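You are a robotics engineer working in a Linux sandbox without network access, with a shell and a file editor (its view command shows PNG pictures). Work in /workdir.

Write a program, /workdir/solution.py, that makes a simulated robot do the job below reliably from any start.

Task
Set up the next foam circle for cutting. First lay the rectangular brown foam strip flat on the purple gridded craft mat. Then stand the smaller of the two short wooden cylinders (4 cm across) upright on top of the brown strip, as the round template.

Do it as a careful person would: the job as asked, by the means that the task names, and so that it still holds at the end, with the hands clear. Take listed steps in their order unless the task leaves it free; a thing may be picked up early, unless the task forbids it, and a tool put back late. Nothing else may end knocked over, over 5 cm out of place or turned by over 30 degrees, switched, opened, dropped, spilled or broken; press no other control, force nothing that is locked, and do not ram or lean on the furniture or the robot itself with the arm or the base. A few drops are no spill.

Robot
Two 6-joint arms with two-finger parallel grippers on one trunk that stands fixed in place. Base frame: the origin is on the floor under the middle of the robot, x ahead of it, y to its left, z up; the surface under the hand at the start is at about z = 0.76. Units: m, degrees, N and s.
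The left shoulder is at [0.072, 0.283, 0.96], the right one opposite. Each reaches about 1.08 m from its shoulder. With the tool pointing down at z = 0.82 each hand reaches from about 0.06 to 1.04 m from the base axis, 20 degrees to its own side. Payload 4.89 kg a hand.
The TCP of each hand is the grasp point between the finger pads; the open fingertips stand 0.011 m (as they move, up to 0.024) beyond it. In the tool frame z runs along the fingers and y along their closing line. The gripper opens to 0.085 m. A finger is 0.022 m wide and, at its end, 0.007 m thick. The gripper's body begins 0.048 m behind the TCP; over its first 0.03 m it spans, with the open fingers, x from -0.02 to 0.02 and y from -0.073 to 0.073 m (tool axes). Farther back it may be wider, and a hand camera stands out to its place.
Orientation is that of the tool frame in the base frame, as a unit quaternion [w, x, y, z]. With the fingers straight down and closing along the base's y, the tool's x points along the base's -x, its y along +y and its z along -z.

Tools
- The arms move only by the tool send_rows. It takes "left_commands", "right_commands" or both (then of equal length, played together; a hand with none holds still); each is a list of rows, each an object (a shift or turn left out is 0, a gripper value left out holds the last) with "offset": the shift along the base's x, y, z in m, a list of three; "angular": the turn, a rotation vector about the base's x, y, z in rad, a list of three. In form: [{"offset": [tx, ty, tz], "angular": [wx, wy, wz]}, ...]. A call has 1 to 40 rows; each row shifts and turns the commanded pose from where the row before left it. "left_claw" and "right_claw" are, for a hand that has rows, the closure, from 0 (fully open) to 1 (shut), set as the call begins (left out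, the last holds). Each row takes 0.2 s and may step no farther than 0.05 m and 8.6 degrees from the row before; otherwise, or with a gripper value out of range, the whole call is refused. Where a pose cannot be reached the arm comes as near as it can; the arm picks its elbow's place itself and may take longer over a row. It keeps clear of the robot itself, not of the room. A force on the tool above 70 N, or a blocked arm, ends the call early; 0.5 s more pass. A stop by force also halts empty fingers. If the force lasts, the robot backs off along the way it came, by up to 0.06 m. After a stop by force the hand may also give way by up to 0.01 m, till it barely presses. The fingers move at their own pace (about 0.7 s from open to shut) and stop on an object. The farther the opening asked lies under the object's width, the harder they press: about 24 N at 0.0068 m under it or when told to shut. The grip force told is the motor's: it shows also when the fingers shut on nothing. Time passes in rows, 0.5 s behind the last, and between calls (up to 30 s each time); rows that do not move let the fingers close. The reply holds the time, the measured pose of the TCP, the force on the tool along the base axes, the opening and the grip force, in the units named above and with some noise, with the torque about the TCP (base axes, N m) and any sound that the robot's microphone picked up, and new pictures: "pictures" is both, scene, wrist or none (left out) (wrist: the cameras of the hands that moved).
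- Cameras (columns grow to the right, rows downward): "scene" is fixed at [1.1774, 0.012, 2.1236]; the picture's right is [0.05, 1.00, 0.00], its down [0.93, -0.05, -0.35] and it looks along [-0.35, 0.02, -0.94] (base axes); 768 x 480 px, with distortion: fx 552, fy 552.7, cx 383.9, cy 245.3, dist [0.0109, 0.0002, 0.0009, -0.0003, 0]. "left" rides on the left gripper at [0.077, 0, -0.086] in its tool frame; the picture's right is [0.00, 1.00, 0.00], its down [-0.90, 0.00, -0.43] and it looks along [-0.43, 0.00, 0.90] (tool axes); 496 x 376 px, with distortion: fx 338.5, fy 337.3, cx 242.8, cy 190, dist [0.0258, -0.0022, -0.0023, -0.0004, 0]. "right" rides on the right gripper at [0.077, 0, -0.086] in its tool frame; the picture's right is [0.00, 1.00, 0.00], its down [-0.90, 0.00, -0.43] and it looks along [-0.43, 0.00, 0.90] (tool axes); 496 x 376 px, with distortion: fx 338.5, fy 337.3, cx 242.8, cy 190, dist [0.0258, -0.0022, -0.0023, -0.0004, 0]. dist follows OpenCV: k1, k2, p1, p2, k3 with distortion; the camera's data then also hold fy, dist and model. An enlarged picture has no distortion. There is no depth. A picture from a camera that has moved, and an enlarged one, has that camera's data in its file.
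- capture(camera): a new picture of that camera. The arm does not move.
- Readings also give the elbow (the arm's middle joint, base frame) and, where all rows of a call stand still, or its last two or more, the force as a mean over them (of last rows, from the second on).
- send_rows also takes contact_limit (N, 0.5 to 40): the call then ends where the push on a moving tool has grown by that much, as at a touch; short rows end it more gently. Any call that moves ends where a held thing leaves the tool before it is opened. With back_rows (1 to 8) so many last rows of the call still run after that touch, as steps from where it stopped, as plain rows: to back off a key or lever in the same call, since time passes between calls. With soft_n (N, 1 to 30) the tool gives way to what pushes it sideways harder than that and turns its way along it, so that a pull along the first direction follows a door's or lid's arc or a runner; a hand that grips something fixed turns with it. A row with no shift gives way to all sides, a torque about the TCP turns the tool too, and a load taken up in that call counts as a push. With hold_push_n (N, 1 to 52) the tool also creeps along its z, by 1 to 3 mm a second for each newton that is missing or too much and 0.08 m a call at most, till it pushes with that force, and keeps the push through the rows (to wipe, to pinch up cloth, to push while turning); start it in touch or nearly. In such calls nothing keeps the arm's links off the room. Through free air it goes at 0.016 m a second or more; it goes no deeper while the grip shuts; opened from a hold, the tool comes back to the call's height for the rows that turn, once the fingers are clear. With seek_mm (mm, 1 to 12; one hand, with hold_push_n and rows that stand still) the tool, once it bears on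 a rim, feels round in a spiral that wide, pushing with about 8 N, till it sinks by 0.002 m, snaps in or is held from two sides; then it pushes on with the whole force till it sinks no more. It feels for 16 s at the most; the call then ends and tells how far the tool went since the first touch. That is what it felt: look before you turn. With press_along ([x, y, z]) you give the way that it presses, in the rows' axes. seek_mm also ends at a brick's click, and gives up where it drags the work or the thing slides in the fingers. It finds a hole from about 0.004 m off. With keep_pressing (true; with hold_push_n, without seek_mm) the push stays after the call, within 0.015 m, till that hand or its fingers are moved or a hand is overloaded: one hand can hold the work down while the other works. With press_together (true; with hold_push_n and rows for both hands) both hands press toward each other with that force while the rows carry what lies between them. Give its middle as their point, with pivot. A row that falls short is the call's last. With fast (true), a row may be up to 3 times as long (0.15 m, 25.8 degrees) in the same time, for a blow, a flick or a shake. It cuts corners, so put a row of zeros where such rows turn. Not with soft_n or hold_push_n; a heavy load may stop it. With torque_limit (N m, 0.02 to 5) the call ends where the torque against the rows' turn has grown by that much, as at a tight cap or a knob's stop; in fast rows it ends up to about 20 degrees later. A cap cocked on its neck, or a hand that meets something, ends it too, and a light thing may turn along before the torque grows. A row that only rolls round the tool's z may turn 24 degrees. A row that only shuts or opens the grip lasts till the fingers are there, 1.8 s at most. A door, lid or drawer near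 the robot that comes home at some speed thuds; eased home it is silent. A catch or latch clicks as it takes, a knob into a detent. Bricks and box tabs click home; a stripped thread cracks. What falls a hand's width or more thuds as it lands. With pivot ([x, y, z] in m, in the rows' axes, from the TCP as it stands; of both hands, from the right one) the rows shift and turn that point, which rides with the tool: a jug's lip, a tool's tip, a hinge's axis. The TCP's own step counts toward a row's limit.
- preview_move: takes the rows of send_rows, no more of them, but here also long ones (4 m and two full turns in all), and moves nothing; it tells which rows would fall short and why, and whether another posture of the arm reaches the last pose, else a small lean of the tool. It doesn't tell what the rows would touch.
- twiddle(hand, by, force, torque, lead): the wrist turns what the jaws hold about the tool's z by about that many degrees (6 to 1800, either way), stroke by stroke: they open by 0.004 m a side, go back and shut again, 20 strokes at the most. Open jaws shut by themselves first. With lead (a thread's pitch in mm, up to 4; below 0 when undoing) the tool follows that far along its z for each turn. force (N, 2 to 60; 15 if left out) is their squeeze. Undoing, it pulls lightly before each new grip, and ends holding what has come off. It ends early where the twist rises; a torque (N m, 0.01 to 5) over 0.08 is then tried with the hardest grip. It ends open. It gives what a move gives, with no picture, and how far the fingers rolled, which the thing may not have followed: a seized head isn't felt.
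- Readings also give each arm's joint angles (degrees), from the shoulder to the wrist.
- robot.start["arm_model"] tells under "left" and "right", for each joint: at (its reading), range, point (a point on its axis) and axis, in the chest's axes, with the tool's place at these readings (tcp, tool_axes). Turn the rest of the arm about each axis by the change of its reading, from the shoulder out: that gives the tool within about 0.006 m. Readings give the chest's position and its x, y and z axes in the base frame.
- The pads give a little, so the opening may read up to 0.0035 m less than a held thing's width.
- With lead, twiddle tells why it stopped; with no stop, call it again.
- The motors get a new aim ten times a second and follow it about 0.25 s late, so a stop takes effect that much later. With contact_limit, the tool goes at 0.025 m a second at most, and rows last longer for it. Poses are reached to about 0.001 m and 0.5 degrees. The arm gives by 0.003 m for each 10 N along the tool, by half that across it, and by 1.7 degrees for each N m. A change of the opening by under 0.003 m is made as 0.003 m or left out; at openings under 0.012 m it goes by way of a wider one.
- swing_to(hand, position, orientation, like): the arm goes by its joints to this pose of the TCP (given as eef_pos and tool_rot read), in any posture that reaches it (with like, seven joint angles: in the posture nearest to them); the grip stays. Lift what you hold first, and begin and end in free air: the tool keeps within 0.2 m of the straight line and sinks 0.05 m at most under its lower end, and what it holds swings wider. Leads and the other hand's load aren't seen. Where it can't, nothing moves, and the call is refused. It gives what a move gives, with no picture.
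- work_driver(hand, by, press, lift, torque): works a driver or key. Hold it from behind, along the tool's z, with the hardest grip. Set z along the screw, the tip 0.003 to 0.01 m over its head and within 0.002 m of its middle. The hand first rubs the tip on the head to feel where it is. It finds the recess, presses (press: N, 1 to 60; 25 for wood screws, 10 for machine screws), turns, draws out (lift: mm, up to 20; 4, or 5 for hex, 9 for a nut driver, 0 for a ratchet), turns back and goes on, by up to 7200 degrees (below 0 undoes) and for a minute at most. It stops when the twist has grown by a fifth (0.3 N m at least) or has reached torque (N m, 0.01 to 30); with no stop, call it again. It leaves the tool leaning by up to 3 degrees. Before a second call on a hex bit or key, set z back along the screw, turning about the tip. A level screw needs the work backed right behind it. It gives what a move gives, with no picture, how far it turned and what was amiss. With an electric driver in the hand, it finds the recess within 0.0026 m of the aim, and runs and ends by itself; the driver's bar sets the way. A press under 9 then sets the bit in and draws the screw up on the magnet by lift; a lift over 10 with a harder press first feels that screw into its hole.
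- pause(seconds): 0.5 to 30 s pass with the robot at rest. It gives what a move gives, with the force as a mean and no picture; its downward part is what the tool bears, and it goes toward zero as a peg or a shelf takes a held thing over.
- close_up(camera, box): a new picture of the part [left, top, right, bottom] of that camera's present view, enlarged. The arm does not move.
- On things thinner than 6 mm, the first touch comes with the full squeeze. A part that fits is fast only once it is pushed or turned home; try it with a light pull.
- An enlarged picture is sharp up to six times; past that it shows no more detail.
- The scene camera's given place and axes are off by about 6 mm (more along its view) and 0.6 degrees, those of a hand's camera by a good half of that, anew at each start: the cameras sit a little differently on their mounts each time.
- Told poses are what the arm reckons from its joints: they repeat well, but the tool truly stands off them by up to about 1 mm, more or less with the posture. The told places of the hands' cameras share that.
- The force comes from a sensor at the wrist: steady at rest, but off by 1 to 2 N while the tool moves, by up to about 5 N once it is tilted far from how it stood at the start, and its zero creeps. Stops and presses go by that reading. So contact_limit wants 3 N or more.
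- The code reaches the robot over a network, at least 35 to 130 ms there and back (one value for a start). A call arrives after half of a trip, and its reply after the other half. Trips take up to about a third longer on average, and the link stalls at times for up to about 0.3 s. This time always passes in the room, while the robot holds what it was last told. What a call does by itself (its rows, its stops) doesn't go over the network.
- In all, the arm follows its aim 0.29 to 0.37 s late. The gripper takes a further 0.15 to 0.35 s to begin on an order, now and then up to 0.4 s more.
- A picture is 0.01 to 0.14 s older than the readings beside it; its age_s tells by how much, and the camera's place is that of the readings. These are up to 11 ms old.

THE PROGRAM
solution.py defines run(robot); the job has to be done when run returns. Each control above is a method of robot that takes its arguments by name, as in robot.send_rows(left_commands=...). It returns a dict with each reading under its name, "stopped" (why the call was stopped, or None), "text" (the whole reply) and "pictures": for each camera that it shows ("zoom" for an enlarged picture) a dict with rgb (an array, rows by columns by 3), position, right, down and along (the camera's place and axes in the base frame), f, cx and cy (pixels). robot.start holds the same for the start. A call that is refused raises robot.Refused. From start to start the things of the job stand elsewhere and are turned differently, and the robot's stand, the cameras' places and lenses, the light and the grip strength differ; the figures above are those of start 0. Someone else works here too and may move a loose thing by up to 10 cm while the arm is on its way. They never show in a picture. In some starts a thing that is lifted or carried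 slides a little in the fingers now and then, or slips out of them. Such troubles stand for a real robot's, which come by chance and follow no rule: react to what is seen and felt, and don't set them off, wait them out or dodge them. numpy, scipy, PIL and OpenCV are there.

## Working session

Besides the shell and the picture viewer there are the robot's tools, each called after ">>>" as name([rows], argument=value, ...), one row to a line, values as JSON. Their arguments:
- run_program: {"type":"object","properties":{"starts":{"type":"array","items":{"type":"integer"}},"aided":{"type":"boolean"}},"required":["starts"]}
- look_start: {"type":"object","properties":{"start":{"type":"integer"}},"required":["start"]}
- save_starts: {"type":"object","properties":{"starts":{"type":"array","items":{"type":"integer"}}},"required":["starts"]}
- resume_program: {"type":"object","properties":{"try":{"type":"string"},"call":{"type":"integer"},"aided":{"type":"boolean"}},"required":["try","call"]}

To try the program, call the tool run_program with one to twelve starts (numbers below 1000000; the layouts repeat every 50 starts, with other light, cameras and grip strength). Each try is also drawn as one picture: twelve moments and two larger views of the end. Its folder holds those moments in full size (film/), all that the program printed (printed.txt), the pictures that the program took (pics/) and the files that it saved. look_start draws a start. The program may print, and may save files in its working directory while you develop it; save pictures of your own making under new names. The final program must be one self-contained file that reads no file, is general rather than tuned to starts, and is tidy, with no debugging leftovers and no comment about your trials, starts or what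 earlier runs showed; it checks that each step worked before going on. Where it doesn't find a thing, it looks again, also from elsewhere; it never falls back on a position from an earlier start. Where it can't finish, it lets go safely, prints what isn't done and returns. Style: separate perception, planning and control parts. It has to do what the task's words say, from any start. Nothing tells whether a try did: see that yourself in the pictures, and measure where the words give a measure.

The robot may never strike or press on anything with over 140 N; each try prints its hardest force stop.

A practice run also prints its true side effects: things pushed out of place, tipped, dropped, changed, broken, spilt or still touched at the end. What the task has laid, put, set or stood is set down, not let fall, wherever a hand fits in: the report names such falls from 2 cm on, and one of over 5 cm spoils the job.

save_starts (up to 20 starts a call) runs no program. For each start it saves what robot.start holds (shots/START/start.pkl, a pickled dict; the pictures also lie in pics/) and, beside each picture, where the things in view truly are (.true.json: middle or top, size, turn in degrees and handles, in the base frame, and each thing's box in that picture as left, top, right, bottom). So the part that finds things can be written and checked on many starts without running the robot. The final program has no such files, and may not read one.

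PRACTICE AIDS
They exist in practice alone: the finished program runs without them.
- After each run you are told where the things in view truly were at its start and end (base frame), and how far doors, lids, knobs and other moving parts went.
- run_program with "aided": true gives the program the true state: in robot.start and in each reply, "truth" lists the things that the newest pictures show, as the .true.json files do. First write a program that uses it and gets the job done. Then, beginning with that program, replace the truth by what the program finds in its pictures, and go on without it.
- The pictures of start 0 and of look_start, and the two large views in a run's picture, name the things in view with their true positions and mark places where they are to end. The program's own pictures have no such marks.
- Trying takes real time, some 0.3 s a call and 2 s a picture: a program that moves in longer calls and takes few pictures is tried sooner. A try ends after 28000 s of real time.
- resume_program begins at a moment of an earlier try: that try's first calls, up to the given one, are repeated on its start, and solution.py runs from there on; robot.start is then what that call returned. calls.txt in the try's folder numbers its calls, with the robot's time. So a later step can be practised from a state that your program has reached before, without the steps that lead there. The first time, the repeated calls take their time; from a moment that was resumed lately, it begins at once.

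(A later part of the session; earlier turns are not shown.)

```bash
cd /workdir; d=$(ls -d runs/* | tail -2 | head -1); echo $d; cut -c1-175 $d/log.txt | head -60
```

```text
runs/008_start0
1 send left t=2.5 n=9 [0.4891, 0.5802, 1.0614] F[0.6, 0.1, -0.1] op=0.0852 g=0.0 J[-38, -6, 0, 108, 102, 90, -38] 
2 send right t=6.0 n=10 [0.4908, -0.5792, 1.062] F[-0.1, -0.2, 0.0] op=0.0852 g=0.0 J[-37, -6, 0, 108, 102, 90, -37] 
3 capt scene t=None [('foam ', [0.501, -0.02, 0.761], -49.0, 0), ('small', [0.605, 0.295, 0.77], 64.0, 0)]
4 send left t=11.9 n=20 [0.507, -0.0185, 0.9249] F[0.2, -1.7, -0.4] op=0.0564 g=0.1 J[44, 26, 0, 97, 127, 122, -96] 
5 capt left t=None [('foam ', [0.501, -0.02, 0.761], -49.0, 0), ('small', [0.605, 0.295, 0.77], 64.0, 0)]
6 send left t=13.6 n=3 [0.5002, -0.018, 0.8197] F[0.0, -1.9, -0.3] op=0.0564 g=0.0 J[44, 35, 0, 102, 140, 122, -95] 
7 capt left t=None [('foam ', [0.501, -0.02, 0.761], -49.0, 0), ('small', [0.605, 0.295, 0.77], 64.0, 0)]
8 send left t=15.0 n=1 [0.5002, -0.0194, 0.8142] F[0.5, -2.1, -0.4] op=0.0564 g=0.0 J[44, 36, 0, 102, 140, 122, -95] 
9 send left t=16.0 n=1 [0.5002, -0.0196, 0.8143] F[0.6, -2.1, -0.1] op=0.0564 g=0.1 J[44, 36, 0, 102, 140, 122, -95] 
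10 send left t=16.9 n=1 [0.4993, -0.0183, 0.8144] F[0.6, -1.9, -0.5] op=0.0564 g=0.0 J[44, 36, 0, 102, 140, 122, -95] 
11 send left t=20.5 n=17 [0.4998, -0.0186, 0.7825] F[0.1, -2.2, 0.5] op=0.0564 g=0.2 J[44, 39, 0, 103, 145, 122, -95] stopped in row 15 (left hand): the force on the tool chan
12 send left t=21.4 n=1 [0.4997, -0.0185, 0.7845] F[0.0, -2.0, -0.5] op=0.0564 g=0.1 J[44, 39, 0, 103, 145, 122, -95] 
13 send left t=23.1 n=3 [0.4997, -0.0185, 0.7847] F[0.2, -2.0, -0.7] op=0.042 g=9.9 J[44, 39, 0, 103, 145, 122, -95] 
14 send left t=24.8 n=5 [0.4996, -0.0186, 0.8194] F[0.2, -2.4, -0.9] op=0.042 g=9.6 J[44, 35, 0, 102, 139, 122, -95] 
15 send left t=27.5 n=18 [0.7215, 0.0142, 0.8185] F[0.5, -1.9, -0.7] op=0.0377 g=0.0 J[29, 47, 0, 84, 151, 116, -130] stopped in row 10 (left hand): the held thing left the to
## Looking again, as the thing slipped out of the fingers.
16 send left t=29.6 n=3 [0.7213, 0.0141, 0.8184] F[0.5, -1.8, -0.4] op=0.0605 g=0.1 J[29, 47, 0, 84, 151, 115, -130] 
17 send left t=31.1 n=4 [0.7213, 0.0141, 0.9243] F[0.4, -2.3, -0.8] op=0.0605 g=0.0 J[29, 39, 0, 81, 140, 115, -130] 
18 send left t=36.2 n=22 [0.4895, 0.5802, 1.0622] F[0.1, -0.2, 0.5] op=0.0605 g=0.1 J[-38, -6, 0, 107, 101, 89, -38] 
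19 capt scene t=None [('foam ', [0.683, 0.01, 0.761], -65.0, 0), ('small', [0.605, 0.295, 0.77], 64.0, 0)]
20 send left t=42.7 n=22 [0.6891, 0.0113, 0.9249] F[0.1, -1.9, -1.0] op=0.0564 g=0.1 J[31, 36, 0, 86, 142, 116, -129] 
21 capt left t=None [('foam ', [0.683, 0.01, 0.761], -65.0, 0), ('small', [0.605, 0.295, 0.77], 64.0, 0)]
22 send left t=44.4 n=3 [0.6818, 0.0128, 0.8195] F[0.2, -2.1, -0.5] op=0.0564 g=0.1 J[31, 44, 0, 90, 153, 116, -128] 
23 capt left t=None [('foam ', [0.683, 0.01, 0.761], -65.0, 0), ('small', [0.605, 0.295, 0.77], 64.0, 0)]
24 send left t=45.7 n=1 [0.6821, 0.0115, 0.8137] F[0.5, -2.0, -0.3] op=0.0564 g=0.1 J[31, 45, 0, 90, 154, 116, -128] 
25 send left t=49.5 n=17 [0.6821, 0.0113, 0.7824] F[0.3, -2.2, 0.4] op=0.0564 g=0.7 J[31, 48, 0, 90, 156, 116, -128] stopped in row 16 (left hand): the force on the tool chang
26 send left t=50.4 n=1 [0.6822, 0.0115, 0.7846] F[0.1, -2.0, -0.3] op=0.0564 g=0.1 J[31, 48, 0, 90, 156, 116, -128] 
27 send left t=52.7 n=3 [0.6822, 0.0114, 0.7849] F[0.3, -1.9, -0.4] op=0.042 g=8.9 J[31, 48, 0, 90, 156, 116, -128] 
28 send left t=54.4 n=5 [0.6819, 0.0114, 0.8192] F[0.2, -2.2, -1.4] op=0.042 g=9.3 J[31, 44, 0, 90, 154, 116, -128] 
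29 send left t=57.3 n=11 [0.9309, 0.0444, 0.8194] F[0.3, -2.2, -0.9] op=0.042 g=8.9 J[19, 66, 0, 48, 142, 105, -154] 
30 send left t=60.8 n=17 [0.9311, 0.0446, 0.7904] F[0.4, -2.5, 0.6] op=0.042 g=9.2 J[19, 68, 0, 48, 144, 105, -154] stopped in row 14 (left hand): the force on the tool change
31 send left t=62.7 n=3 [0.9311, 0.0447, 0.7903] F[0.3, -2.3, -0.5] op=0.0607 g=0.1 J[19, 68, 0, 48, 144, 105, -155] 
32 send left t=64.4 n=5 [0.9308, 0.0444, 0.9246] F[0.6, -2.0, -0.8] op=0.0607 g=0.0 J[19, 59, 0, 44, 132, 105, -155] 
33 send left t=69.9 n=24 [0.489, 0.5804, 1.0623] F[-0.3, 0.1, 0.5] op=0.0607 g=0.1 J[-38, -6, 0, 108, 102, 90, -37] 
34 capt scene t=None [('foam ', [0.931, 0.044, 0.767], -81.0, 0), ('small', [0.605, 0.295, 0.77], 64.0, 0)]
35 send left t=76.6 n=21 [0.6135, 0.2992, 0.9243] F[0.3, -2.1, -0.8] op=0.0605 g=0.2 J[6, 14, 0, 123, 164, 108, -148] 
36 capt left t=None [('foam ', [0.931, 0.044, 0.767], -81.0, 0), ('small', [0.605, 0.295, 0.77], 64.0, 0)]
37 send left t=78.2 n=3 [0.6016, 0.2952, 0.8193] F[-0.3, -1.8, -0.2] op=0.0607 g=0.2 J[7, 28, 0, 128, 182, 109, -147] 
38 capt left t=None [('foam ', [0.931, 0.044, 0.767], -81.0, 0), ('small', [0.548, 0.295, 0.77], 61.0, 0)]
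## Looking again, as the hand's camera did not see the cylinder.
39 send left t=80.2 n=4 [0.6021, 0.295, 0.9239] F[0.6, -2.1, -1.0] op=0.0607 g=0.2 J[7, 13, 0, 124, 164, 109, -147] 
40 send left t=85.1 n=21 [0.4898, 0.5804, 1.063] F[0.0, 0.3, 0.0] op=0.0607 g=0.2 J[-38, -6, 0, 108, 101, 90, -37] 
41 capt scene t=None [('foam ', [0.931, 0.044, 0.767], -81.0, 0), ('small', [0.534, 0.294, 0.77], 55.0, 0)]
42 send left t=90.5 n=15 [0.5437, 0.2973, 0.9241] F[0.4, -0.8, 0.0] op=0.0605 g=0.1 J[14, 13, 0, 115, 126, 122, -86] 
43 capt left t=None [('foam ', [0.931, 0.044, 0.767], -81.0, 0), ('small', [0.534, 0.294, 0.77], 55.0, 0)]
44 send left t=92.1 n=3 [0.5326, 0.2913, 0.8195] F[-0.2, -1.2, 0.1] op=0.0605 g=0.1 J[14, 24, 0, 121, 142, 122, -85] 
45 capt left t=None [('foam ', [0.931, 0.044, 0.767], -81.0, 0), ('small', [0.534, 0.294, 0.77], 55.0, 0)]
46 send left t=93.5 n=1 [0.5332, 0.2915, 0.8148] F[0.0, -0.7, 0.6] op=0.0605 g=0.0 J[14, 24, 0, 121, 142, 122, -85] 
47 send left t=97.2 n=17 [0.5328, 0.2913, 0.7814] F[0.0, -1.6, 0.8] op=0.0607 g=0.0 J[14, 29, 0, 121, 147, 122, -85] stopped in row 15 (left hand): the force on the tool chang
48 send left t=98.1 n=1 [0.5329, 0.2912, 0.7879] F[0.4, -1.3, -0.5] op=0.0607 g=0.1 J[14, 28, 0, 121, 146, 122, -85] 
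49 send left t=100.4 n=3 [0.5329, 0.2912, 0.7879] F[0.5, -1.1, -0.1] op=0.0391 g=18.4 J[14, 28, 0, 121, 146, 122, -85] 
50 send left t=101.9 n=4 [0.5326, 0.2914, 0.8197] F[-0.2, -1.3, -0.4] op=0.0391 g=19.1 J[14, 24, 0, 120, 142, 122, -85] 
51 send left t=106.6 n=20 [0.9394, 0.045, 0.8193] F[0.1, -2.1, -0.6] op=0.0389 g=18.4 J[20, 69, 0, 41, 136, 110, -145] 
52 capt left t=None [('foam ', [0.931, 0.044, 0.767], -81.0, 0), ('small', [0.943, 0.046, 0.799], -7.0, 1)]
53 send left t=108.0 n=1 [0.9277, 0.0425, 0.8059] F[0.3, -2.4, -0.2] op=0.0389 g=18.2 J[20, 68, 0, 44, 138, 110, -144] 
54 send left t=108.8 n=1 [0.9278, 0.0438, 0.8049] F[0.1, -1.7, -0.5] op=0.0389 g=18.0 J[20, 68, 0, 45, 138, 109, -145] 
55 send left t=109.8 n=1 [0.9268, 0.0427, 0.8058] F[0.3, -2.2, -0.5] op=0.0389 g=18.0 J[20, 68, 0, 45, 138, 110, -145] 
56 capt left t=None [('foam ', [0.931, 0.044, 0.767], -81.0, 0), ('small', [0.93, 0.044, 0.786], -7.0, 2)]
57 send left t=111.1 n=1 [0.9276, 0.0433, 0.8048] F[0.2, -2.1, -1.0] op=0.0389 g=18.0 J[20, 68, 0, 45, 139, 110, -145] 
58 send left t=112.7 n=10 [0.9275, 0.043, 0.798] F[-0.3, -2.0, 0.4] op=0.0389 g=17.9 J[20, 69, 0, 45, 139, 110, -145] stopped in row 5 (left hand): the force on the tool chang
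```

```bash
cd /workdir && cat build.sh && cat src/a_head.py && cat src/b_perception.py
```

```text
cd /workdir; cat src/a_head.py src/b_perception.py src/c_planning.py src/d_control.py > per.py
if [ "$1" = dev ]; then cat per.py src/z_dev.py > solution.py; else cp per.py solution.py; fi
"""Lay the brown foam strip on the craft mat, then stand the small wooden cylinder on it.

Perception turns pictures into places, planning chooses arms, grips and the spot on the mat,
and control moves the arms and checks each step. Units are metres, degrees and newtons.
"""
from dataclasses import dataclass, replace
from itertools import combinations, product

import cv2
import numpy as np
from scipy.spatial.transform import Rotation

TABLE_Z = 0.76
STRIP_LENGTH, STRIP_WIDTH, STRIP_THICKNESS = 0.095, 0.042, 0.002
CYLINDER_WIDTH, CYLINDER_HEIGHT = 0.04, 0.02
MAT_AREA = 0.28 * 0.32
MAT_RISE = 0.006  # of the mat's face over the table


def direction(angle):
    """The unit vector in the table's plane at this angle from the base's x."""
    return np.array([np.cos(np.radians(angle)), np.sin(np.radians(angle))])


def distance(a, b):
    """The distance of two points as seen from above."""
    return float(np.hypot(a[0] - b[0], a[1] - b[1]))


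# ---------------------------------------------------------------------------------------------
# Perception
# ---------------------------------------------------------------------------------------------

WORK_AREA = np.array([[0.2, -0.75], [1.3, 0.75]])


@dataclass
class Strip:
    centre: np.ndarray
    angle: float  # of its long side

    def offset_of(self, point):
        """Where a point lies from the strip's middle: along it and across it."""
        shift = point[:2] - self.centre
        return shift @ direction(self.angle), shift @ direction(self.angle + 90)

    def rim(self, margin=0.0):
        """Points all round the strip, this far outside its edges."""
        points, normals = rectangle_outline()
        along, across = (points + margin * normals).T
        return (self.centre + np.outer(along, direction(self.angle))
                + np.outer(across, direction(self.angle + 90)))


@dataclass
class Mat:
    outline: np.ndarray  # convex polygon
    spots: np.ndarray  # points on its bare face
    room: np.ndarray  # from each spot to the nearest edge, or thing on the mat

    def depth_of(self, point):
        """How far a point lies inside the mat; below zero outside it."""
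        return cv2.pointPolygonTest(self.outline, (float(point[0]), float(point[1])), True)

    def bare_at(self, point):
        return np.linalg.norm(self.spots - point, axis=1).min() < 0.005


def project(picture, points):
    """The pixels (column, row) at which a picture shows these base points."""
    rays = points - np.asarray(picture["position"])
    depth = np.maximum(rays @ picture["along"], 1e-3)
    x = np.clip(rays @ picture["right"] / depth, -2, 2)
    y = np.clip(rays @ picture["down"] / depth, -2, 2)
    k1, k2, p1, p2, k3 = picture.get("dist", np.zeros(5))
    r2 = x * x + y * y
    gain = 1 + r2 * (k1 + r2 * (k2 + r2 * k3))
    u = x * gain + 2 * p1 * x * y + p2 * (r2 + 2 * x * x)
    v = y * gain + 2 * p2 * x * y + p1 * (r2 + 2 * y * y)
    return picture["f"] * u + picture["cx"], picture.get("fy", picture["f"]) * v + picture["cy"]


def footprint(picture, z):
    """The corners (low, high) of the box on the plane z that holds all the picture shows."""
    rows, columns = picture["rgb"].shape[:2]
    eye = np.asarray(picture["position"])
    corners = []
    for column, row in product((0, columns), (0, rows)):
        ray = (picture["along"] + picture["right"] * (column - picture["cx"]) / picture["f"]
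               + picture["down"] * (row - picture["cy"]) / picture["f"])
        corners.append(eye[:2] + ray[:2] * (eye[2] - z) / max(-ray[2], 0.2))
    return np.min(corners, axis=0), np.max(corners, axis=0)


def tints(rgb):
    """Redness and yellowness, as log ratios that the light's strength leaves alone, and light."""
    logs = np.log(rgb + 4)
    return logs[..., 0] - logs[..., 1], logs[..., 1] - logs[..., 2], rgb[..., 1]


class TopView:
    """A picture redrawn as a map of the level plane z; rows follow x and columns follow y."""

    def __init__(self, picture, z, near=None, within=0.2):
        low, high = footprint(picture, z)
        area = WORK_AREA if near is None else np.array([near[:2] - within, near[:2] + within])
        self.low = np.maximum(low, area[0])
        high = np.maximum(np.minimum(high, area[1]), self.low + 0.02)
        self.step = 0.8 * (picture["position"][2] - z) / picture["f"]
        x, y = np.meshgrid(np.arange(self.low[0], high[0], self.step),
                           np.arange(self.low[1], high[1], self.step), indexing="ij")
        u, v = project(picture, np.stack([x, y, np.full_like(x, z)], axis=-1))
        rows, columns = picture["rgb"].shape[:2]
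        self.seen = (u >= 0) & (u <= columns - 1) & (v >= 0) & (v <= rows - 1)
        rgb = cv2.remap(picture["rgb"].astype(np.float32), u.astype(np.float32),
                        v.astype(np.float32), cv2.INTER_LINEAR, borderMode=cv2.BORDER_REPLICATE)
        self.rgb = cv2.GaussianBlur(rgb, (0, 0), max(0.9, 0.0005 / self.step))
        self.red, self.yellow, self.light = tints(self.rgb)

    def sample(self, points):
        """The colours at base points, given as an array of shape (m, n, 2)."""
        cells = ((points - self.low) / self.step).astype(np.float32)
        return cv2.remap(self.rgb, cells[..., 1], cells[..., 0], cv2.INTER_LINEAR,
                         borderMode=cv2.BORDER_REPLICATE)

    def blobs(self, mask, thinnest, areas):
        """Yields the outline and the cells of each patch of the mask with an area in range."""
        size = 2 * max(1, int(thinnest / self.step / 2)) + 1
        kernel = cv2.getStructuringElement(cv2.MORPH_ELLIPSE, (size, size))
        mask = cv2.morphologyEx((mask & self.seen).astype(np.uint8), cv2.MORPH_OPEN, kernel)
        count, labels, stats, _ = cv2.connectedComponentsWithStats(mask)
        for label in range(1, count):
            if areas[0] < stats[label, cv2.CC_STAT_AREA] * self.step ** 2 < areas[1]:
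                cells = labels == label
                contours, _ = cv2.findContours(cells.astype(np.uint8), cv2.RETR_EXTERNAL,
                                               cv2.CHAIN_APPROX_SIMPLE)
                outline = self.low + contours[0][:, 0, ::-1] * self.step
                yield outline.astype(np.float32), cells


def bounding_box(outline):
    """The centre, length, width and angle of the smallest rectangle round some points."""
    centre, (a, b), angle = cv2.minAreaRect(outline * 1000)
    return np.array(centre) / 1000, max(a, b) / 1000, min(a, b) / 1000, angle + 90 * (b > a)


def rectangle_outline():
    """Points on the strip's edges and their outward normals, in the strip's own axes."""
    points, normals = [], []
    for side in (-1, 1):
        for along in np.linspace(-0.47, 0.47, 24) * STRIP_LENGTH:
            points.append((along, side * STRIP_WIDTH / 2))
            normals.append((0, side))
        for across in np.linspace(-0.43, 0.43, 10) * STRIP_WIDTH:
            points.append((side * STRIP_LENGTH / 2, across))
            normals.append((side, 0))
    return np.array(points), np.array(normals)


def circle_outline():
    """Points on the rim of the cylinder's top and their outward normals."""
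    normals = direction(np.arange(0, 360, 6)).T
    return normals * CYLINDER_WIDTH / 2, normals


def fit_outline(view, outline, centre, angle, scale, turn_span):
    """Shifts, turns and scales an outline on to the view's colour edges.

    Returns its centre, angle and scale, and the contrast found at each of its points.
    """
    points, normals = (part @ np.array([1, 1j]) for part in outline)
    spans = np.array([0.005, 0.005, turn_span, 0.004 / np.abs(points).max()])
    grid = np.array(list(product(*(np.linspace(-s, s, 7 if s else 1) for s in spans))))
    best = np.array([centre[0], centre[1], angle, scale])
    for shrink in (1, 0.4, 0.15, 0.05):
        x, y, angles, scales = (best + shrink * grid).T[..., None]
        turn = np.exp(1j * np.radians(angles))
        edge = x + 1j * y + turn * scales * points
        reach = turn * normals * max(view.step, 0.0005, 0.0012 * shrink)
        inner, outer = (view.sample(np.dstack([p.real, p.imag]))
                        for p in (edge - reach, edge + reach))
        contrast = np.linalg.norm(inner - outer, axis=-1)
        winner = np.sqrt(contrast).mean(axis=1).argmax()
        best = best + shrink * grid[winner]
    return best[:2], best[2], best[3], contrast[winner]


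def find_strip(picture, surface, near=None, covered=False):
    """The brown strip, or None. With covered, something may hide its middle."""
    view = TopView(picture, surface + STRIP_THICKNESS, near)
    full = STRIP_LENGTH * STRIP_WIDTH
    found = []
    for yellow, red in ((0.12, 0.38), (0.18, 0.44), (0.25, 0.48), (0.33, 0.55), (0.42, 0.6)):
        mask = (view.yellow > yellow) & (view.red > red)
        pieces = [(outline, cells.sum() * view.step ** 2)
                  for outline, cells in view.blobs(mask, 0.005, (0.05 * full, 1.4 * full))
                  if np.median(view.red[cells]) > 0.46 and np.median(view.yellow[cells]) > 0.22]
        groups = [(piece,) for piece in pieces] + list(combinations(pieces, 2 if covered else 1))
        for group in groups:
            centre, length, width, angle = bounding_box(np.vstack([o for o, _ in group]))
            misfit = max(abs(length / STRIP_LENGTH - 1), 0.6 * abs(width / STRIP_WIDTH - 1))
            fill = sum(area for _, area in group) / max(length * width, 1e-6)
            if misfit < 0.12 and fill > (0.25 if covered else 0.75):
                found.append((misfit - 0.2 * fill, centre, angle, length / STRIP_LENGTH))
    if not found:
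        return None
    _, centre, angle, scale = min(found, key=lambda candidate: candidate[0])
    centre, angle, _, _ = fit_outline(view, rectangle_outline(), centre, angle, scale, 4)
    return Strip(centre, angle)


def find_cylinder(picture, surface, near=None, within=0.2, ignore=()):
    """The centre of the upright small cylinder, known by its pale round top, or None."""
    view = TopView(picture, surface + CYLINDER_HEIGHT, near, within)
    pale = view.red < 0.45
    masks = [pale & (view.yellow > yellow) for yellow in (0.04, 0.1, 0.17, 0.25)]
    masks += [view.light > level for level in (50, 75, 110, 160, 215)]
    full = np.pi * CYLINDER_WIDTH ** 2 / 4
    tried, found = [], []
    for mask in masks:
        for outline, cells in view.blobs(mask, 0.01, (0.65 * full, 1.8 * full)):
            centre, length, width, _ = bounding_box(outline)
            if (length > 1.55 * CYLINDER_WIDTH or width < 0.75 * CYLINDER_WIDTH
                    or any(distance(centre, other) < 0.002 for other in tried)
                    or any(distance(centre, other) < 0.035 for other in ignore)):
                continue
            tried.append(centre)
            centre, _, scale, contrast = fit_outline(view, circle_outline(), centre, 0, 1, 0)
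            face = view.sample(centre + np.multiply.outer([0.3, 0.5, 0.7], circle_outline()[0]))
            red, yellow, light = tints(np.median(face, axis=(0, 1)))
            wooden = red < 0.45 and light > 45 and (0.08 < yellow < 0.5 or light > 235)
            sharpness = np.percentile(contrast, 20) / max(light, 1)
            mottling = face[..., 1].std() / max(light, 1)
            if wooden and abs(scale - 1) < 0.11 and sharpness > 0.06:
                found.append((abs(scale - 1) + 0.5 * mottling - 0.04 * np.log(sharpness), centre))
    return min(found, key=lambda candidate: candidate[0])[1] if found else None


def find_mat(picture):
    """The mat, known as a broad pale patch that is more purple than all round it, or None."""
    view = TopView(picture, TABLE_Z + MAT_RISE)
    purple, yellow, light = (cv2.GaussianBlur(channel, (0, 0), 0.002 / view.step)
                             for channel in (view.red - view.yellow, view.yellow, view.light))
    found = []
    for least in np.arange(0.04, 0.36, 0.03):
        mask = (purple > least) & (purple < least + 0.25) & (yellow < 0.08) & (light > 60)
        for outline, cells in view.blobs(mask, 0.015, (0.5 * MAT_AREA, 1.15 * MAT_AREA)):
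            gap = cv2.distanceTransform((~cells).astype(np.uint8), cv2.DIST_L2, 5) * view.step
            around = purple[view.seen & (gap > 0.006) & (gap < 0.015)]
            margin = min(np.percentile(purple[cells], 10) - least,
                         least - np.percentile(around, 60))
            if margin > 0.01 and cv2.contourArea(cv2.convexHull(outline)) < 1.15 * MAT_AREA:
                found.append((margin, cells))
    if not found:
        return None
    _, cells = max(found, key=lambda candidate: candidate[0])
    even = (cells & (purple > np.median(purple[cells]) - 0.06)
            & (light > 0.65 * np.median(light[cells])))
    outline, cells = next(view.blobs(even, 0.03, (0.4 * MAT_AREA, np.inf)), (None, None))
    if outline is None:
        return None
    room = cv2.distanceTransform(np.pad(cells, 1).astype(np.uint8), cv2.DIST_L2, 5)[1:-1, 1:-1]
    spots = view.low + np.argwhere(cells) * view.step
    return Mat(cv2.convexHull(outline), spots, room[cells] * view.step)
```

```bash
cd /workdir && cat src/c_planning.py
```

```text
# ---------------------------------------------------------------------------------------------
# Planning
# ---------------------------------------------------------------------------------------------

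SIDES = {"left": 1, "right": -1}
FINGERS_DOWN = Rotation.from_quat([0, 1, 0, 0])
PINCH_POINT = np.array([-0.0105, 0.0, 0.0222])  # between the pads' low corners, in tool axes

# Flat fingertips ride up over the thin strip, while the corners of leaning ones catch its edges.
# The lean also lengthens the reach and has the hand's camera look down at the work.
PITCHES = (32, 42, 52)
LOOK_HEIGHT = 0.14
CARRY_HEIGHT = 0.035
STRIP_GAP = 0.056  # the jaws' opening on the way down
CYLINDER_GAP = 0.06


@dataclass(frozen=True)
class Pose:
    """A hand's pose. The yaw is not wrapped, so it also tells which way round the wrist goes."""
    point: np.ndarray  # the pinch point
    yaw: float
    pitch: float

    @property
    def ahead(self):
        """The level direction in which the fingers lean; the jaws close across it."""
        return -direction(self.yaw)

    @property
    def rotation(self):
        return Rotation.from_euler("ZY", [self.yaw, self.pitch], degrees=True) * FINGERS_DOWN

    @property
    def tcp(self):
        return self.point - self.rotation.apply(PINCH_POINT)

    def over(self, place):
        return replace(self, point=np.append(place[:2], self.point[2]))

    def at_height(self, height):
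        """The same pose with the pinch point this high over the table."""
        return replace(self, point=np.append(self.point[:2], TABLE_Z + height))

    def raised(self, rise):
        return replace(self, point=self.point + [0, 0, rise])

    def steps_to(self, goal, stride, turn):
        """Evenly spaced poses up to the goal, at most stride and turn apart."""
        shift, yaw, pitch = goal.point - self.point, goal.yaw - self.yaw, goal.pitch - self.pitch
        count = int(max(np.linalg.norm(shift) / stride, np.hypot(yaw, pitch) / turn)) + 1
        return [Pose(self.point + part * shift, self.yaw + part * yaw, self.pitch + part * pitch)
                for part in np.arange(1, count + 1) / count]


def parked(side):
    """A pose clear of the work and of the scene camera's view."""
    return Pose(np.array([0.5, 0.58 * SIDES[side], TABLE_Z + 0.28]), 0, 0)


def lookouts(side):
    """Poses from which a hand's camera sees this side of the table."""
    return [Pose(np.array([x, y * SIDES[side], TABLE_Z + 0.33]), 0, pitch)
            for x, y, pitch in ((0.45, 0.2, 20), (0.6, 0.25, 10), (0.72, 0.08, 0))]


class Kinematics:
    """An arm's joint model, for telling which routes it can follow and how easily."""

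    ELBOW = 2

    def __init__(self, start, side):
        model = start["arm_model"][side]
        chest, origin = np.array(start["chest axes"]), np.array(start["chest position"])
        used = [i for i, (low, high) in enumerate(model["range"]) if high > low]
        self.rest = np.array(model["at"])[used]
        self.limits = np.array(model["range"])[used].T + [[7], [-7]]
        self.limits[:, self.ELBOW] = 14, 142
        self.axes = np.array(model["axis"])[used] @ chest
        self.axes /= np.linalg.norm(self.axes, axis=1, keepdims=True)
        self.points = np.array(model["point"])[used] @ chest + origin
        self.tcp = np.array(model["tcp"]) @ chest + origin
        self.tool = (np.array(model["tool_axes"]) @ chest).T
        self.park = parked(side)
        self.park_joints = self.rest
        for pose in Pose(self.tcp, 0, 0).steps_to(self.park, 0.1, 25):
            self.park_joints = self.solve(pose, self.park_joints)[0]

    def solve(self, pose, joints):
        """The joint angles for a pose, sought from the given ones, and whether they reach it."""
        goal, goal_tool = pose.tcp, pose.rotation.as_matrix()
        for _ in range(12):
            turns = Rotation.from_rotvec(self.axes * np.radians(joints - self.rest)[:, None])
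            rotation, shift, axes, points = np.eye(3), np.zeros(3), [], []
            for axis, point, turn in zip(self.axes, self.points, turns.as_matrix()):
                axes.append(rotation @ axis)
                points.append(rotation @ point + shift)
                shift, rotation = shift + rotation @ (point - turn @ point), rotation @ turn
            tcp = rotation @ self.tcp + shift
            twist = Rotation.from_matrix(goal_tool @ (rotation @ self.tool).T).as_rotvec()
            error = np.append(goal - tcp, 0.3 * twist)
            if np.linalg.norm(error) < 0.001:
                return joints, True
            jacobian = np.hstack([np.cross(axes, tcp - np.array(points)), 0.3 * np.array(axes)]).T
            step = np.linalg.solve(jacobian.T @ jacobian + 1e-4 * np.eye(6), jacobian.T @ error)
            joints = joints + np.clip(np.degrees(step), -25, 25)
        return joints, False

    def strain(self, route):
        """How near a route from the parked pose takes the joints to their limits.

        It is infinite if the arm cannot follow the route.
        """
        here, joints, worst = self.park, self.park_joints, 0.0
        for goal in route:
            for here in here.steps_to(goal, 0.12, 30):
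                joints, reached = self.solve(here, joints)
                slack = np.minimum(joints - self.limits[0], self.limits[1] - joints)
                if not reached or slack.min() < 0:
                    return np.inf
                worst = max(worst, np.sum(np.maximum(0, 1 - slack / 20) ** 2))
        return worst

    def visit_strain(self, pose):
        return self.strain([pose.at_height(LOOK_HEIGHT), pose])

    def transfer_strain(self, pick, place):
        return self.strain([pick.at_height(LOOK_HEIGHT), pick, place,
                            place.at_height(LOOK_HEIGHT), self.park])


def plan_transfer(arms, source, pick_yaws, target, place_yaws):
    """The side, pick pose and place pose of the easiest transfer, or None if there is none.

    place_yaws maps each yaw that is allowed at the target to its extra cost.
    """
    for pitch in PITCHES:
        options = []
        for side, arm in arms.items():
            ends = []
            for spot, yaws in ((source, dict.fromkeys(pick_yaws, 0)), (target, place_yaws)):
                poses = [Pose(np.append(spot, TABLE_Z), yaw, pitch) for yaw in yaws]
                costs = [arm.visit_strain(pose) + yaws[pose.yaw] for pose in poses]
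                ends.append([end for end in zip(costs, poses) if np.isfinite(end[0])])
            crossing = 4 * max(0.0, -SIDES[side] * source[1])
            for (pick_cost, pick), (place_cost, place) in product(*ends):
                turning = abs(pick.yaw - place.yaw) / 300
                options.append((pick_cost + place_cost + crossing + turning, side, pick, place))
        for _, side, pick, place in sorted(options, key=lambda option: option[0])[:20]:
            if np.isfinite(arms[side].transfer_strain(pick, place)):
                return side, pick, place
    return None


def yaws_along(angle):
    """The yaws at which the fingers lean along a line of this angle."""
    return [yaw for yaw in angle % 180 + np.arange(-360, 360, 180) if abs(yaw) < 230]


def yaws_near(angle):
    """All yaws, each with a cost that grows as the fingers lean off a line of this angle."""
    return {yaw + off: (off / 25) ** 2 for yaw in yaws_along(angle) for off in range(-90, 90, 10)}


def spot_on_mat(mat):
    """The bare spot nearest the robot's middle at which the strip has room all round it."""
    wanted = min(0.082, mat.room.max() - 0.003)
    if wanted < 0.58 * STRIP_LENGTH:
        return None
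    spots = mat.spots[mat.room >= wanted]
    return spots[np.argmin(spots[:, 0] + 0.3 * np.abs(spots[:, 1]))]


def strip_grip(strip, pose, cylinder, preferred):
    """The pose that pinches the strip's long edges, near its middle but clear of the cylinder."""
    pose = replace(pose, yaw=pose.yaw + (strip.angle - pose.yaw + 90) % 180 - 90)

    def cost(shift):
        crowding = 0.0
        if cylinder is not None:
            offset = cylinder - strip.centre
            along = abs(offset @ pose.ahead - shift - 0.003) - 0.017
            across = abs(offset @ direction(pose.yaw + 90)) - STRIP_GAP / 2 - 0.016
            crowding = CYLINDER_WIDTH / 2 + 0.005 - np.hypot(max(along, 0), max(across, 0))
        return abs(shift - preferred) + 10 * max(crowding, 0)

    return pose.over(strip.centre + pose.ahead * min(np.linspace(-0.028, 0.028, 15), key=cost))


def lies_inside(strip, mat):
    return all(mat.depth_of(point) > 0.002 for point in strip.rim())


def lies_on(strip, mat):
    """Whether the strip lies wholly on the mat, and on nothing else."""
    return (lies_inside(strip, mat)
            and np.mean([mat.bare_at(point) for point in strip.rim(0.008)]) > 0.75)


def surface_at(place, mat):
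    return TABLE_Z + MAT_RISE * (mat.depth_of(place) > 0)
```

```bash
cd /workdir && cat src/d_control.py && cat src/z_dev.py
```

```text
# ---------------------------------------------------------------------------------------------
# Control
# ---------------------------------------------------------------------------------------------

FULL_OPENING = 0.085
MAX_ROWS = 40
MAX_ROUNDS = 14


class Setback(Exception):
    """A step did not work out; the job goes on from a fresh look at the table."""


def finger_reach(opening):
    """How far the fingertips stand beyond the TCP: they move forward as they close."""
    return np.interp(opening, [0.025, 0.038, 0.047, 0.055, 0.068, 0.085],
                     [0.024, 0.0229, 0.0217, 0.02, 0.0168, 0.011])


class Hand:
    """One arm's moves and grips, each checked against the readings."""

    def __init__(self, robot, side):
        self.robot, self.side = robot, side
        self.reading = robot.start
        self.yaw = 0.0
        self.squeezed_to = None  # the opening asked for, while a thing is gripped

    def read(self, name):
        return self.reading[f"{self.side}_{name}"]

    @property
    def rotation(self):
        return Rotation.from_quat(np.roll(self.read("tool_rot"), -1))

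    @property
    def pose(self):
        yaw, pitch, _ = (self.rotation * FINGERS_DOWN.inv()).as_euler("ZYX", degrees=True)
        point = self.read("eef_pos") + self.rotation.apply(PINCH_POINT)
        return Pose(point, self.yaw + (yaw - self.yaw + 180) % 360 - 180, pitch)

    @property
    def holding(self):
        return (self.squeezed_to is not None and self.read("grip_force") > 1.2
                and self.read("opening") > self.squeezed_to + 0.0008)

    def send(self, rows, **options):
        self.reading = self.robot.send_rows(**{f"{self.side}_commands": rows}, **options)
        return self.reading["stopped"]

    def drive(self, goal, stride, **options):
        """Goes straight toward the goal; returns why it stopped short, or None."""
        steps = self.pose.steps_to(goal, stride, 7.5)
        for first in range(0, len(steps), MAX_ROWS):
            part = steps[first:first + MAX_ROWS]
            tcp, rotation, rows = np.array(self.read("eef_pos")), self.rotation, []
            for step in part:
                turn = (step.rotation * rotation.inv()).as_rotvec()
                rows.append({"offset": (step.tcp - tcp).tolist(), "angular": turn.tolist()})
                tcp, rotation = step.tcp, step.rotation
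            stopped = self.send(rows, **options)
            self.yaw = min(part, key=lambda step: (
                (step.rotation * self.rotation.inv()).magnitude())).yaw
            self.yaw = self.pose.yaw
            if stopped:
                return stopped
        return None

    def move(self, goal, stride=0.04, **options):
        stopped = self.drive(goal, stride, **options)
        if self.squeezed_to is not None and not self.holding:
            raise Setback("the thing slipped out of the fingers")
        if stopped or np.linalg.norm(self.pose.point - goal.point) > 0.008:
            raise Setback(f"the {self.side} arm fell short of its goal ({stopped})")

    def settle_at(self, goal):
        """Moves, and takes out what is left of the error."""
        for _ in range(3):
            self.move(goal, 0.02)
            if distance(self.pose.point, goal.point) < 0.0004:
                break

    def touch_down(self, surface):
        """Sinks till it feels something; returns how far above the surface that was."""
        pose = self.pose
        stopped = self.drive(pose.raised(surface - 0.012 - pose.point[2]), 0.0025, contact_limit=3)
        if self.squeezed_to is not None and not self.holding:
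            raise Setback("the thing slipped out of the fingers")
        if not stopped:
            raise Setback("nothing was felt where the surface should be")
        return self.pose.point[2] - surface

    def set_jaws(self, opening):
        claw = {f"{self.side}_claw": 1 - opening / FULL_OPENING}
        self.send([{"offset": [0, 0, 0]}] * 3, **claw)

    def look(self):
        return self.robot.capture(camera=self.side)["pictures"][self.side]

    def pinch(self, pose, surface, width, squeeze, clearance):
        """Grips a thing of this width, with the fingertips this far off the surface it lies on."""
        self.settle_at(pose.at_height(CARRY_HEIGHT - 0.005))
        if self.touch_down(surface) > 0.006:
            raise Setback("a finger landed on something")
        advance = finger_reach(width) - finger_reach(self.read("opening"))
        rise = advance * np.cos(np.radians(pose.pitch)) + clearance
        self.send([{"offset": [0, 0, rise]}])
        self.squeezed_to = width - squeeze
        self.set_jaws(self.squeezed_to)
        if not self.holding or abs(self.read("opening") - width) > 0.004:
            self.release()
            raise Setback("the fingers did not close on the thing")

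    def release(self):
        self.squeezed_to = None
        self.set_jaws(max(CYLINDER_GAP, self.read("opening")))

    def park(self):
        """Lets go of anything only once it is down, then rises and goes aside."""
        if self.holding:
            try:
                self.touch_down(TABLE_Z)
            except Setback as setback:
                print(f"While setting a thing down: {setback}.")
        if self.squeezed_to is not None:
            self.release()
        if self.pose.point[2] < TABLE_Z + LOOK_HEIGHT - 0.01:
            self.drive(self.pose.at_height(LOOK_HEIGHT), 0.03)
        if distance(self.pose.point, parked(self.side).point) > 0.01:
            self.drive(parked(self.side), 0.04)


class Job:
    """Looks at the table, does the first step that is not yet done, and looks again."""

    def __init__(self, robot):
        self.robot = robot
        self.hands = {side: Hand(robot, side) for side in SIDES}
        self.arms = {side: Kinematics(robot.start, side) for side in SIDES}
        self.mat = self.strip = self.cylinder = None
        self.strip_set_down = self.cylinder_set_down = False
        self.missed_pinches = self.cylinder_settings = 0
        self.cylinder_home = None
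        self.false_cylinders = []

    def strip_done(self):
        return self.strip_set_down and lies_on(self.strip, self.mat)

    def cylinder_on_strip(self):
        along, across = self.strip.offset_of(self.cylinder)
        return abs(along) < STRIP_LENGTH / 2 and abs(across) < STRIP_WIDTH / 2

    def cylinder_done(self):
        along, across = self.strip.offset_of(self.cylinder)
        return self.cylinder_set_down and abs(along) < 0.025 and abs(across) < 0.007

    def run(self):
        """Returns None once the job is done, else what is left undone."""
        left = "neither the strip nor the cylinder is in place"
        for rounds_left in range(MAX_ROUNDS, -1, -1):
            try:
                self.park()
                self.survey()
                if not self.strip_done():
                    left = "the strip is not on the mat, nor the cylinder on the strip"
                    step = self.clear_strip if self.cylinder_on_strip() else self.lay_strip
                elif not self.cylinder_done():
                    left = "the cylinder is not centred on the strip"
                    step = self.stand_cylinder
                else:
                    return None
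                if rounds_left:
                    step()
            except (Setback, self.robot.Refused) as setback:
                print(f"Looking again, as {setback}.")
        return left

    def park(self):
        for hand in self.hands.values():
            hand.park()

    def views(self):
        """Yields pictures of the table: from the scene camera first, then from the hands."""
        picture = self.robot.capture(camera="scene")["pictures"]["scene"]
        yield picture
        rows, columns = picture["rgb"].shape[:2]
        for left, top in product((0, 0.4 * columns), (0, 0.4 * rows)):
            box = [int(v) for v in (left, top, left + 0.6 * columns, top + 0.6 * rows)]
            yield self.robot.close_up(camera="scene", box=box)["pictures"]["zoom"]
        for side, hand in self.hands.items():
            for pose in lookouts(side):
                hand.move(pose)
                yield hand.look()
            hand.park()

    def survey(self):
        """Finds the mat, the strip and the cylinder afresh."""
        mat = strip = cylinder = None
        for picture in self.views():
            mat = mat or find_mat(picture)
            strip = strip or find_strip(picture, TABLE_Z + MAT_RISE / 2, covered=True)
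            if cylinder is None:
                cylinder = find_cylinder(picture, TABLE_Z + MAT_RISE / 2,
                                         ignore=self.false_cylinders)
            if mat and strip and cylinder is not None:
                self.park()
                self.mat, self.strip, self.cylinder = mat, strip, cylinder
                return
        self.false_cylinders.clear()
        found = {"mat": mat, "strip": strip, "cylinder": cylinder}
        raise Setback("no " + " or ".join(k for k, v in found.items() if v is None) + " was seen")

    def plan(self, *ends):
        plan = plan_transfer(self.arms, *ends)
        if plan is None:
            raise Setback("neither arm can make the move")
        side, pick, place = plan
        return self.hands[side], pick, place

    def line_up(self, hand, pick, place, gap, aim):
        """Comes down over a thing, aiming anew from each picture till the aim holds."""
        claw = {f"{hand.side}_claw": 1 - gap / FULL_OPENING}
        for height in [LOOK_HEIGHT] + [CARRY_HEIGHT] * 4:
            hand.move(pick.at_height(height), **claw)
            last, pick = pick, aim(hand.look(), pick)
            if not np.isfinite(self.arms[hand.side].transfer_strain(pick, place)):
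                raise Setback("the thing lies out of this arm's way")
            if (height == CARRY_HEIGHT and distance(last.point, pick.point) < 0.006
                    and abs(last.yaw - pick.yaw) < 4):
                return pick
        raise Setback("the thing did not stay put")

    def carry(self, hand, pick, place):
        """Lifts the held thing and takes it over the place, low enough that a slip is harmless."""
        hand.move(hand.pose.at_height(CARRY_HEIGHT), 0.008)
        hand.move(place.at_height(CARRY_HEIGHT), 0.025)

    def put_back(self, hand, pick, reason):
        """Returns the held thing to where it came from, and gives the step up."""
        self.carry(hand, None, pick)
        hand.park()
        raise Setback(reason)

    def lay_strip(self):
        spot = spot_on_mat(self.mat)
        if spot is None:
            raise Setback("there is no room on the mat")
        hand, pick, place = self.plan(self.strip.centre, yaws_along(self.strip.angle),
                                      spot, yaws_near(0))
        preferred = (0, 0, 0.016, -0.016)[self.missed_pinches % 4]

        def aim(picture, pose):
            surface = surface_at(pose.point, self.mat)
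            strip = find_strip(picture, surface, pose.point, covered=True)
            if strip is None:
                raise Setback("the hand's camera did not see the strip")
            self.strip = strip
            return strip_grip(strip, pose, find_cylinder(picture, surface, strip.centre, 0.1),
                              preferred)

        pick = self.line_up(hand, pick, place, STRIP_GAP, aim)
        self.strip_set_down = self.cylinder_set_down = False
        self.missed_pinches += 1
        hand.pinch(pick, surface_at(pick.point, self.mat), STRIP_WIDTH, 0.0032, 0.0)
        off_middle = (pick.point[:2] - self.strip.centre) @ pick.ahead
        self.carry(hand, pick, place.over(spot + off_middle * place.ahead))
        self.missed_pinches = 0
        if hand.touch_down(TABLE_Z + MAT_RISE) > 0.006:
            self.put_back(hand, pick, "something was in the strip's way")
        hand.release()
        self.strip_set_down = True

    def take_cylinder(self, target, place_yaws):
        """Picks the cylinder up and carries it over the target."""
        hand, pick, place = self.plan(self.cylinder, range(-200, 201, 25), target, place_yaws)

        def aim(picture, pose):
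            centre = find_cylinder(picture, surface_at(pose.point, self.mat), pose.point)
            if centre is None:
                self.false_cylinders.append(self.cylinder)
                raise Setback("the hand's camera did not see the cylinder")
            return pose.over(centre - 0.003 * pose.ahead)

        pick = self.line_up(hand, pick, place, CYLINDER_GAP, aim)
        self.cylinder_set_down = False
        if self.cylinder_home is None:
            self.cylinder_home = pick.point[:2]
        hand.pinch(pick, surface_at(pick.point, self.mat), CYLINDER_WIDTH, 0.007, 0.003)
        self.carry(hand, pick, place)
        return hand, pick, place

    def clear_strip(self):
        """Takes the cylinder off a strip that still has to be moved."""
        if self.cylinder_home is None:
            self.cylinder_home = self.cylinder - 0.1 * direction(self.strip.angle + 90)
        hand, _, _ = self.take_cylinder(self.cylinder_home, yaws_near(0))
        hand.park()

    def stand_cylinder(self):
        hand, pick, place = self.take_cylinder(self.strip.centre, yaws_near(self.strip.angle))
        surface = TABLE_Z + MAT_RISE
        # The held cylinder and the strip are measured in one picture, so camera errors cancel.
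        for _ in range(5):
            picture, pose = hand.look(), hand.pose
            held = find_cylinder(picture, pose.point[2] - 0.003, pose.point, 0.05)
            strip = find_strip(picture, surface, pose.point, covered=True)
            if held is None or strip is None or not lies_inside(strip, self.mat):
                self.put_back(hand, pick, "the strip was not where it had been")
            miss = strip.centre - held
            hand.settle_at(place.over(pose.point[:2] + miss).at_height(MAT_RISE + 0.015))
            if np.linalg.norm(miss) < 0.0025 and pose.point[2] < surface + 0.02:
                break
        else:
            self.put_back(hand, pick, "the cylinder could not be lined up with the strip")
        hand.touch_down(surface + STRIP_THICKNESS)
        hand.release()
        self.cylinder_settings += 1
        hand.move(hand.pose.raised(0.06), 0.015)
        picture = hand.look()
        strip = find_strip(picture, surface, strip.centre, covered=True)
        cylinder = find_cylinder(picture, surface + STRIP_THICKNESS, hand.pose.point, 0.08)
        if strip is None or cylinder is None:
            raise Setback("the cylinder was not seen standing on the strip")
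        along, across = strip.offset_of(cylinder)
        print(f"The cylinder stands {along * 1000:.1f} mm along and {across * 1000:.1f} mm across "
              "from the strip's middle.")
        self.cylinder_set_down = abs(across) < 0.0005 + 0.001 * self.cylinder_settings


def run(robot):
    job = Job(robot)
    try:
        left = job.run()
    finally:
        job.park()
    print(f"Not done: {left}." if left else "Done: the cylinder stands on the strip, on the mat.")


# ---- development wrapper ----
import json as _json, builtins as _b
_run = run
_LOG = open("log.txt", "w")
def print(*a):
    _LOG.write("## " + " ".join(map(str, a)) + "\n"); _LOG.flush(); _b.print(*a)
class _Spy:
    def __init__(self, robot):
        self._r = robot; self.start = robot.start; self.Refused = robot.Refused; self.n = 0
    def __getattr__(self, name):
        def call(**kw):
            r = getattr(self._r, name)(**kw); self.n += 1
            side = "left" if "left_commands" in kw or kw.get("camera") == "left" else "right"
            line = f"{self.n} {name[:4]} {kw.get('camera') or side} t={r.get('clock')}"
            if name == "send_rows":
                line += f" n={len(kw[side+'_commands'])} {r[side+'_eef_pos']} F{r[side+'_wrist_force']} op={r[side+'_opening']} g={r[side+'_grip_force']} J{[round(j) for j in r[side+'_joint angles']]} {(r['stopped'] or '')[:70]}"
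            T = r.get("truth")
            if T and name != "send_rows":
                T = T if isinstance(T, list) else T["things"]
                line += " " + str([(t["name"][:5], t["centre"], t["yaw"], t["tilt"]) for t in T if t["name"] in ("foam strip", "small wooden cake tier") and t["centre"][1] > -0.6][:2])
                with open("truth.jsonl", "a") as f: f.write(_json.dumps({"n": self.n, "cam": kw.get("camera"), "things": T}) + "\n")
            _LOG.write(line + "\n"); _LOG.flush()
            return r
        return call
def run(robot):
    _run(_Spy(robot))
```

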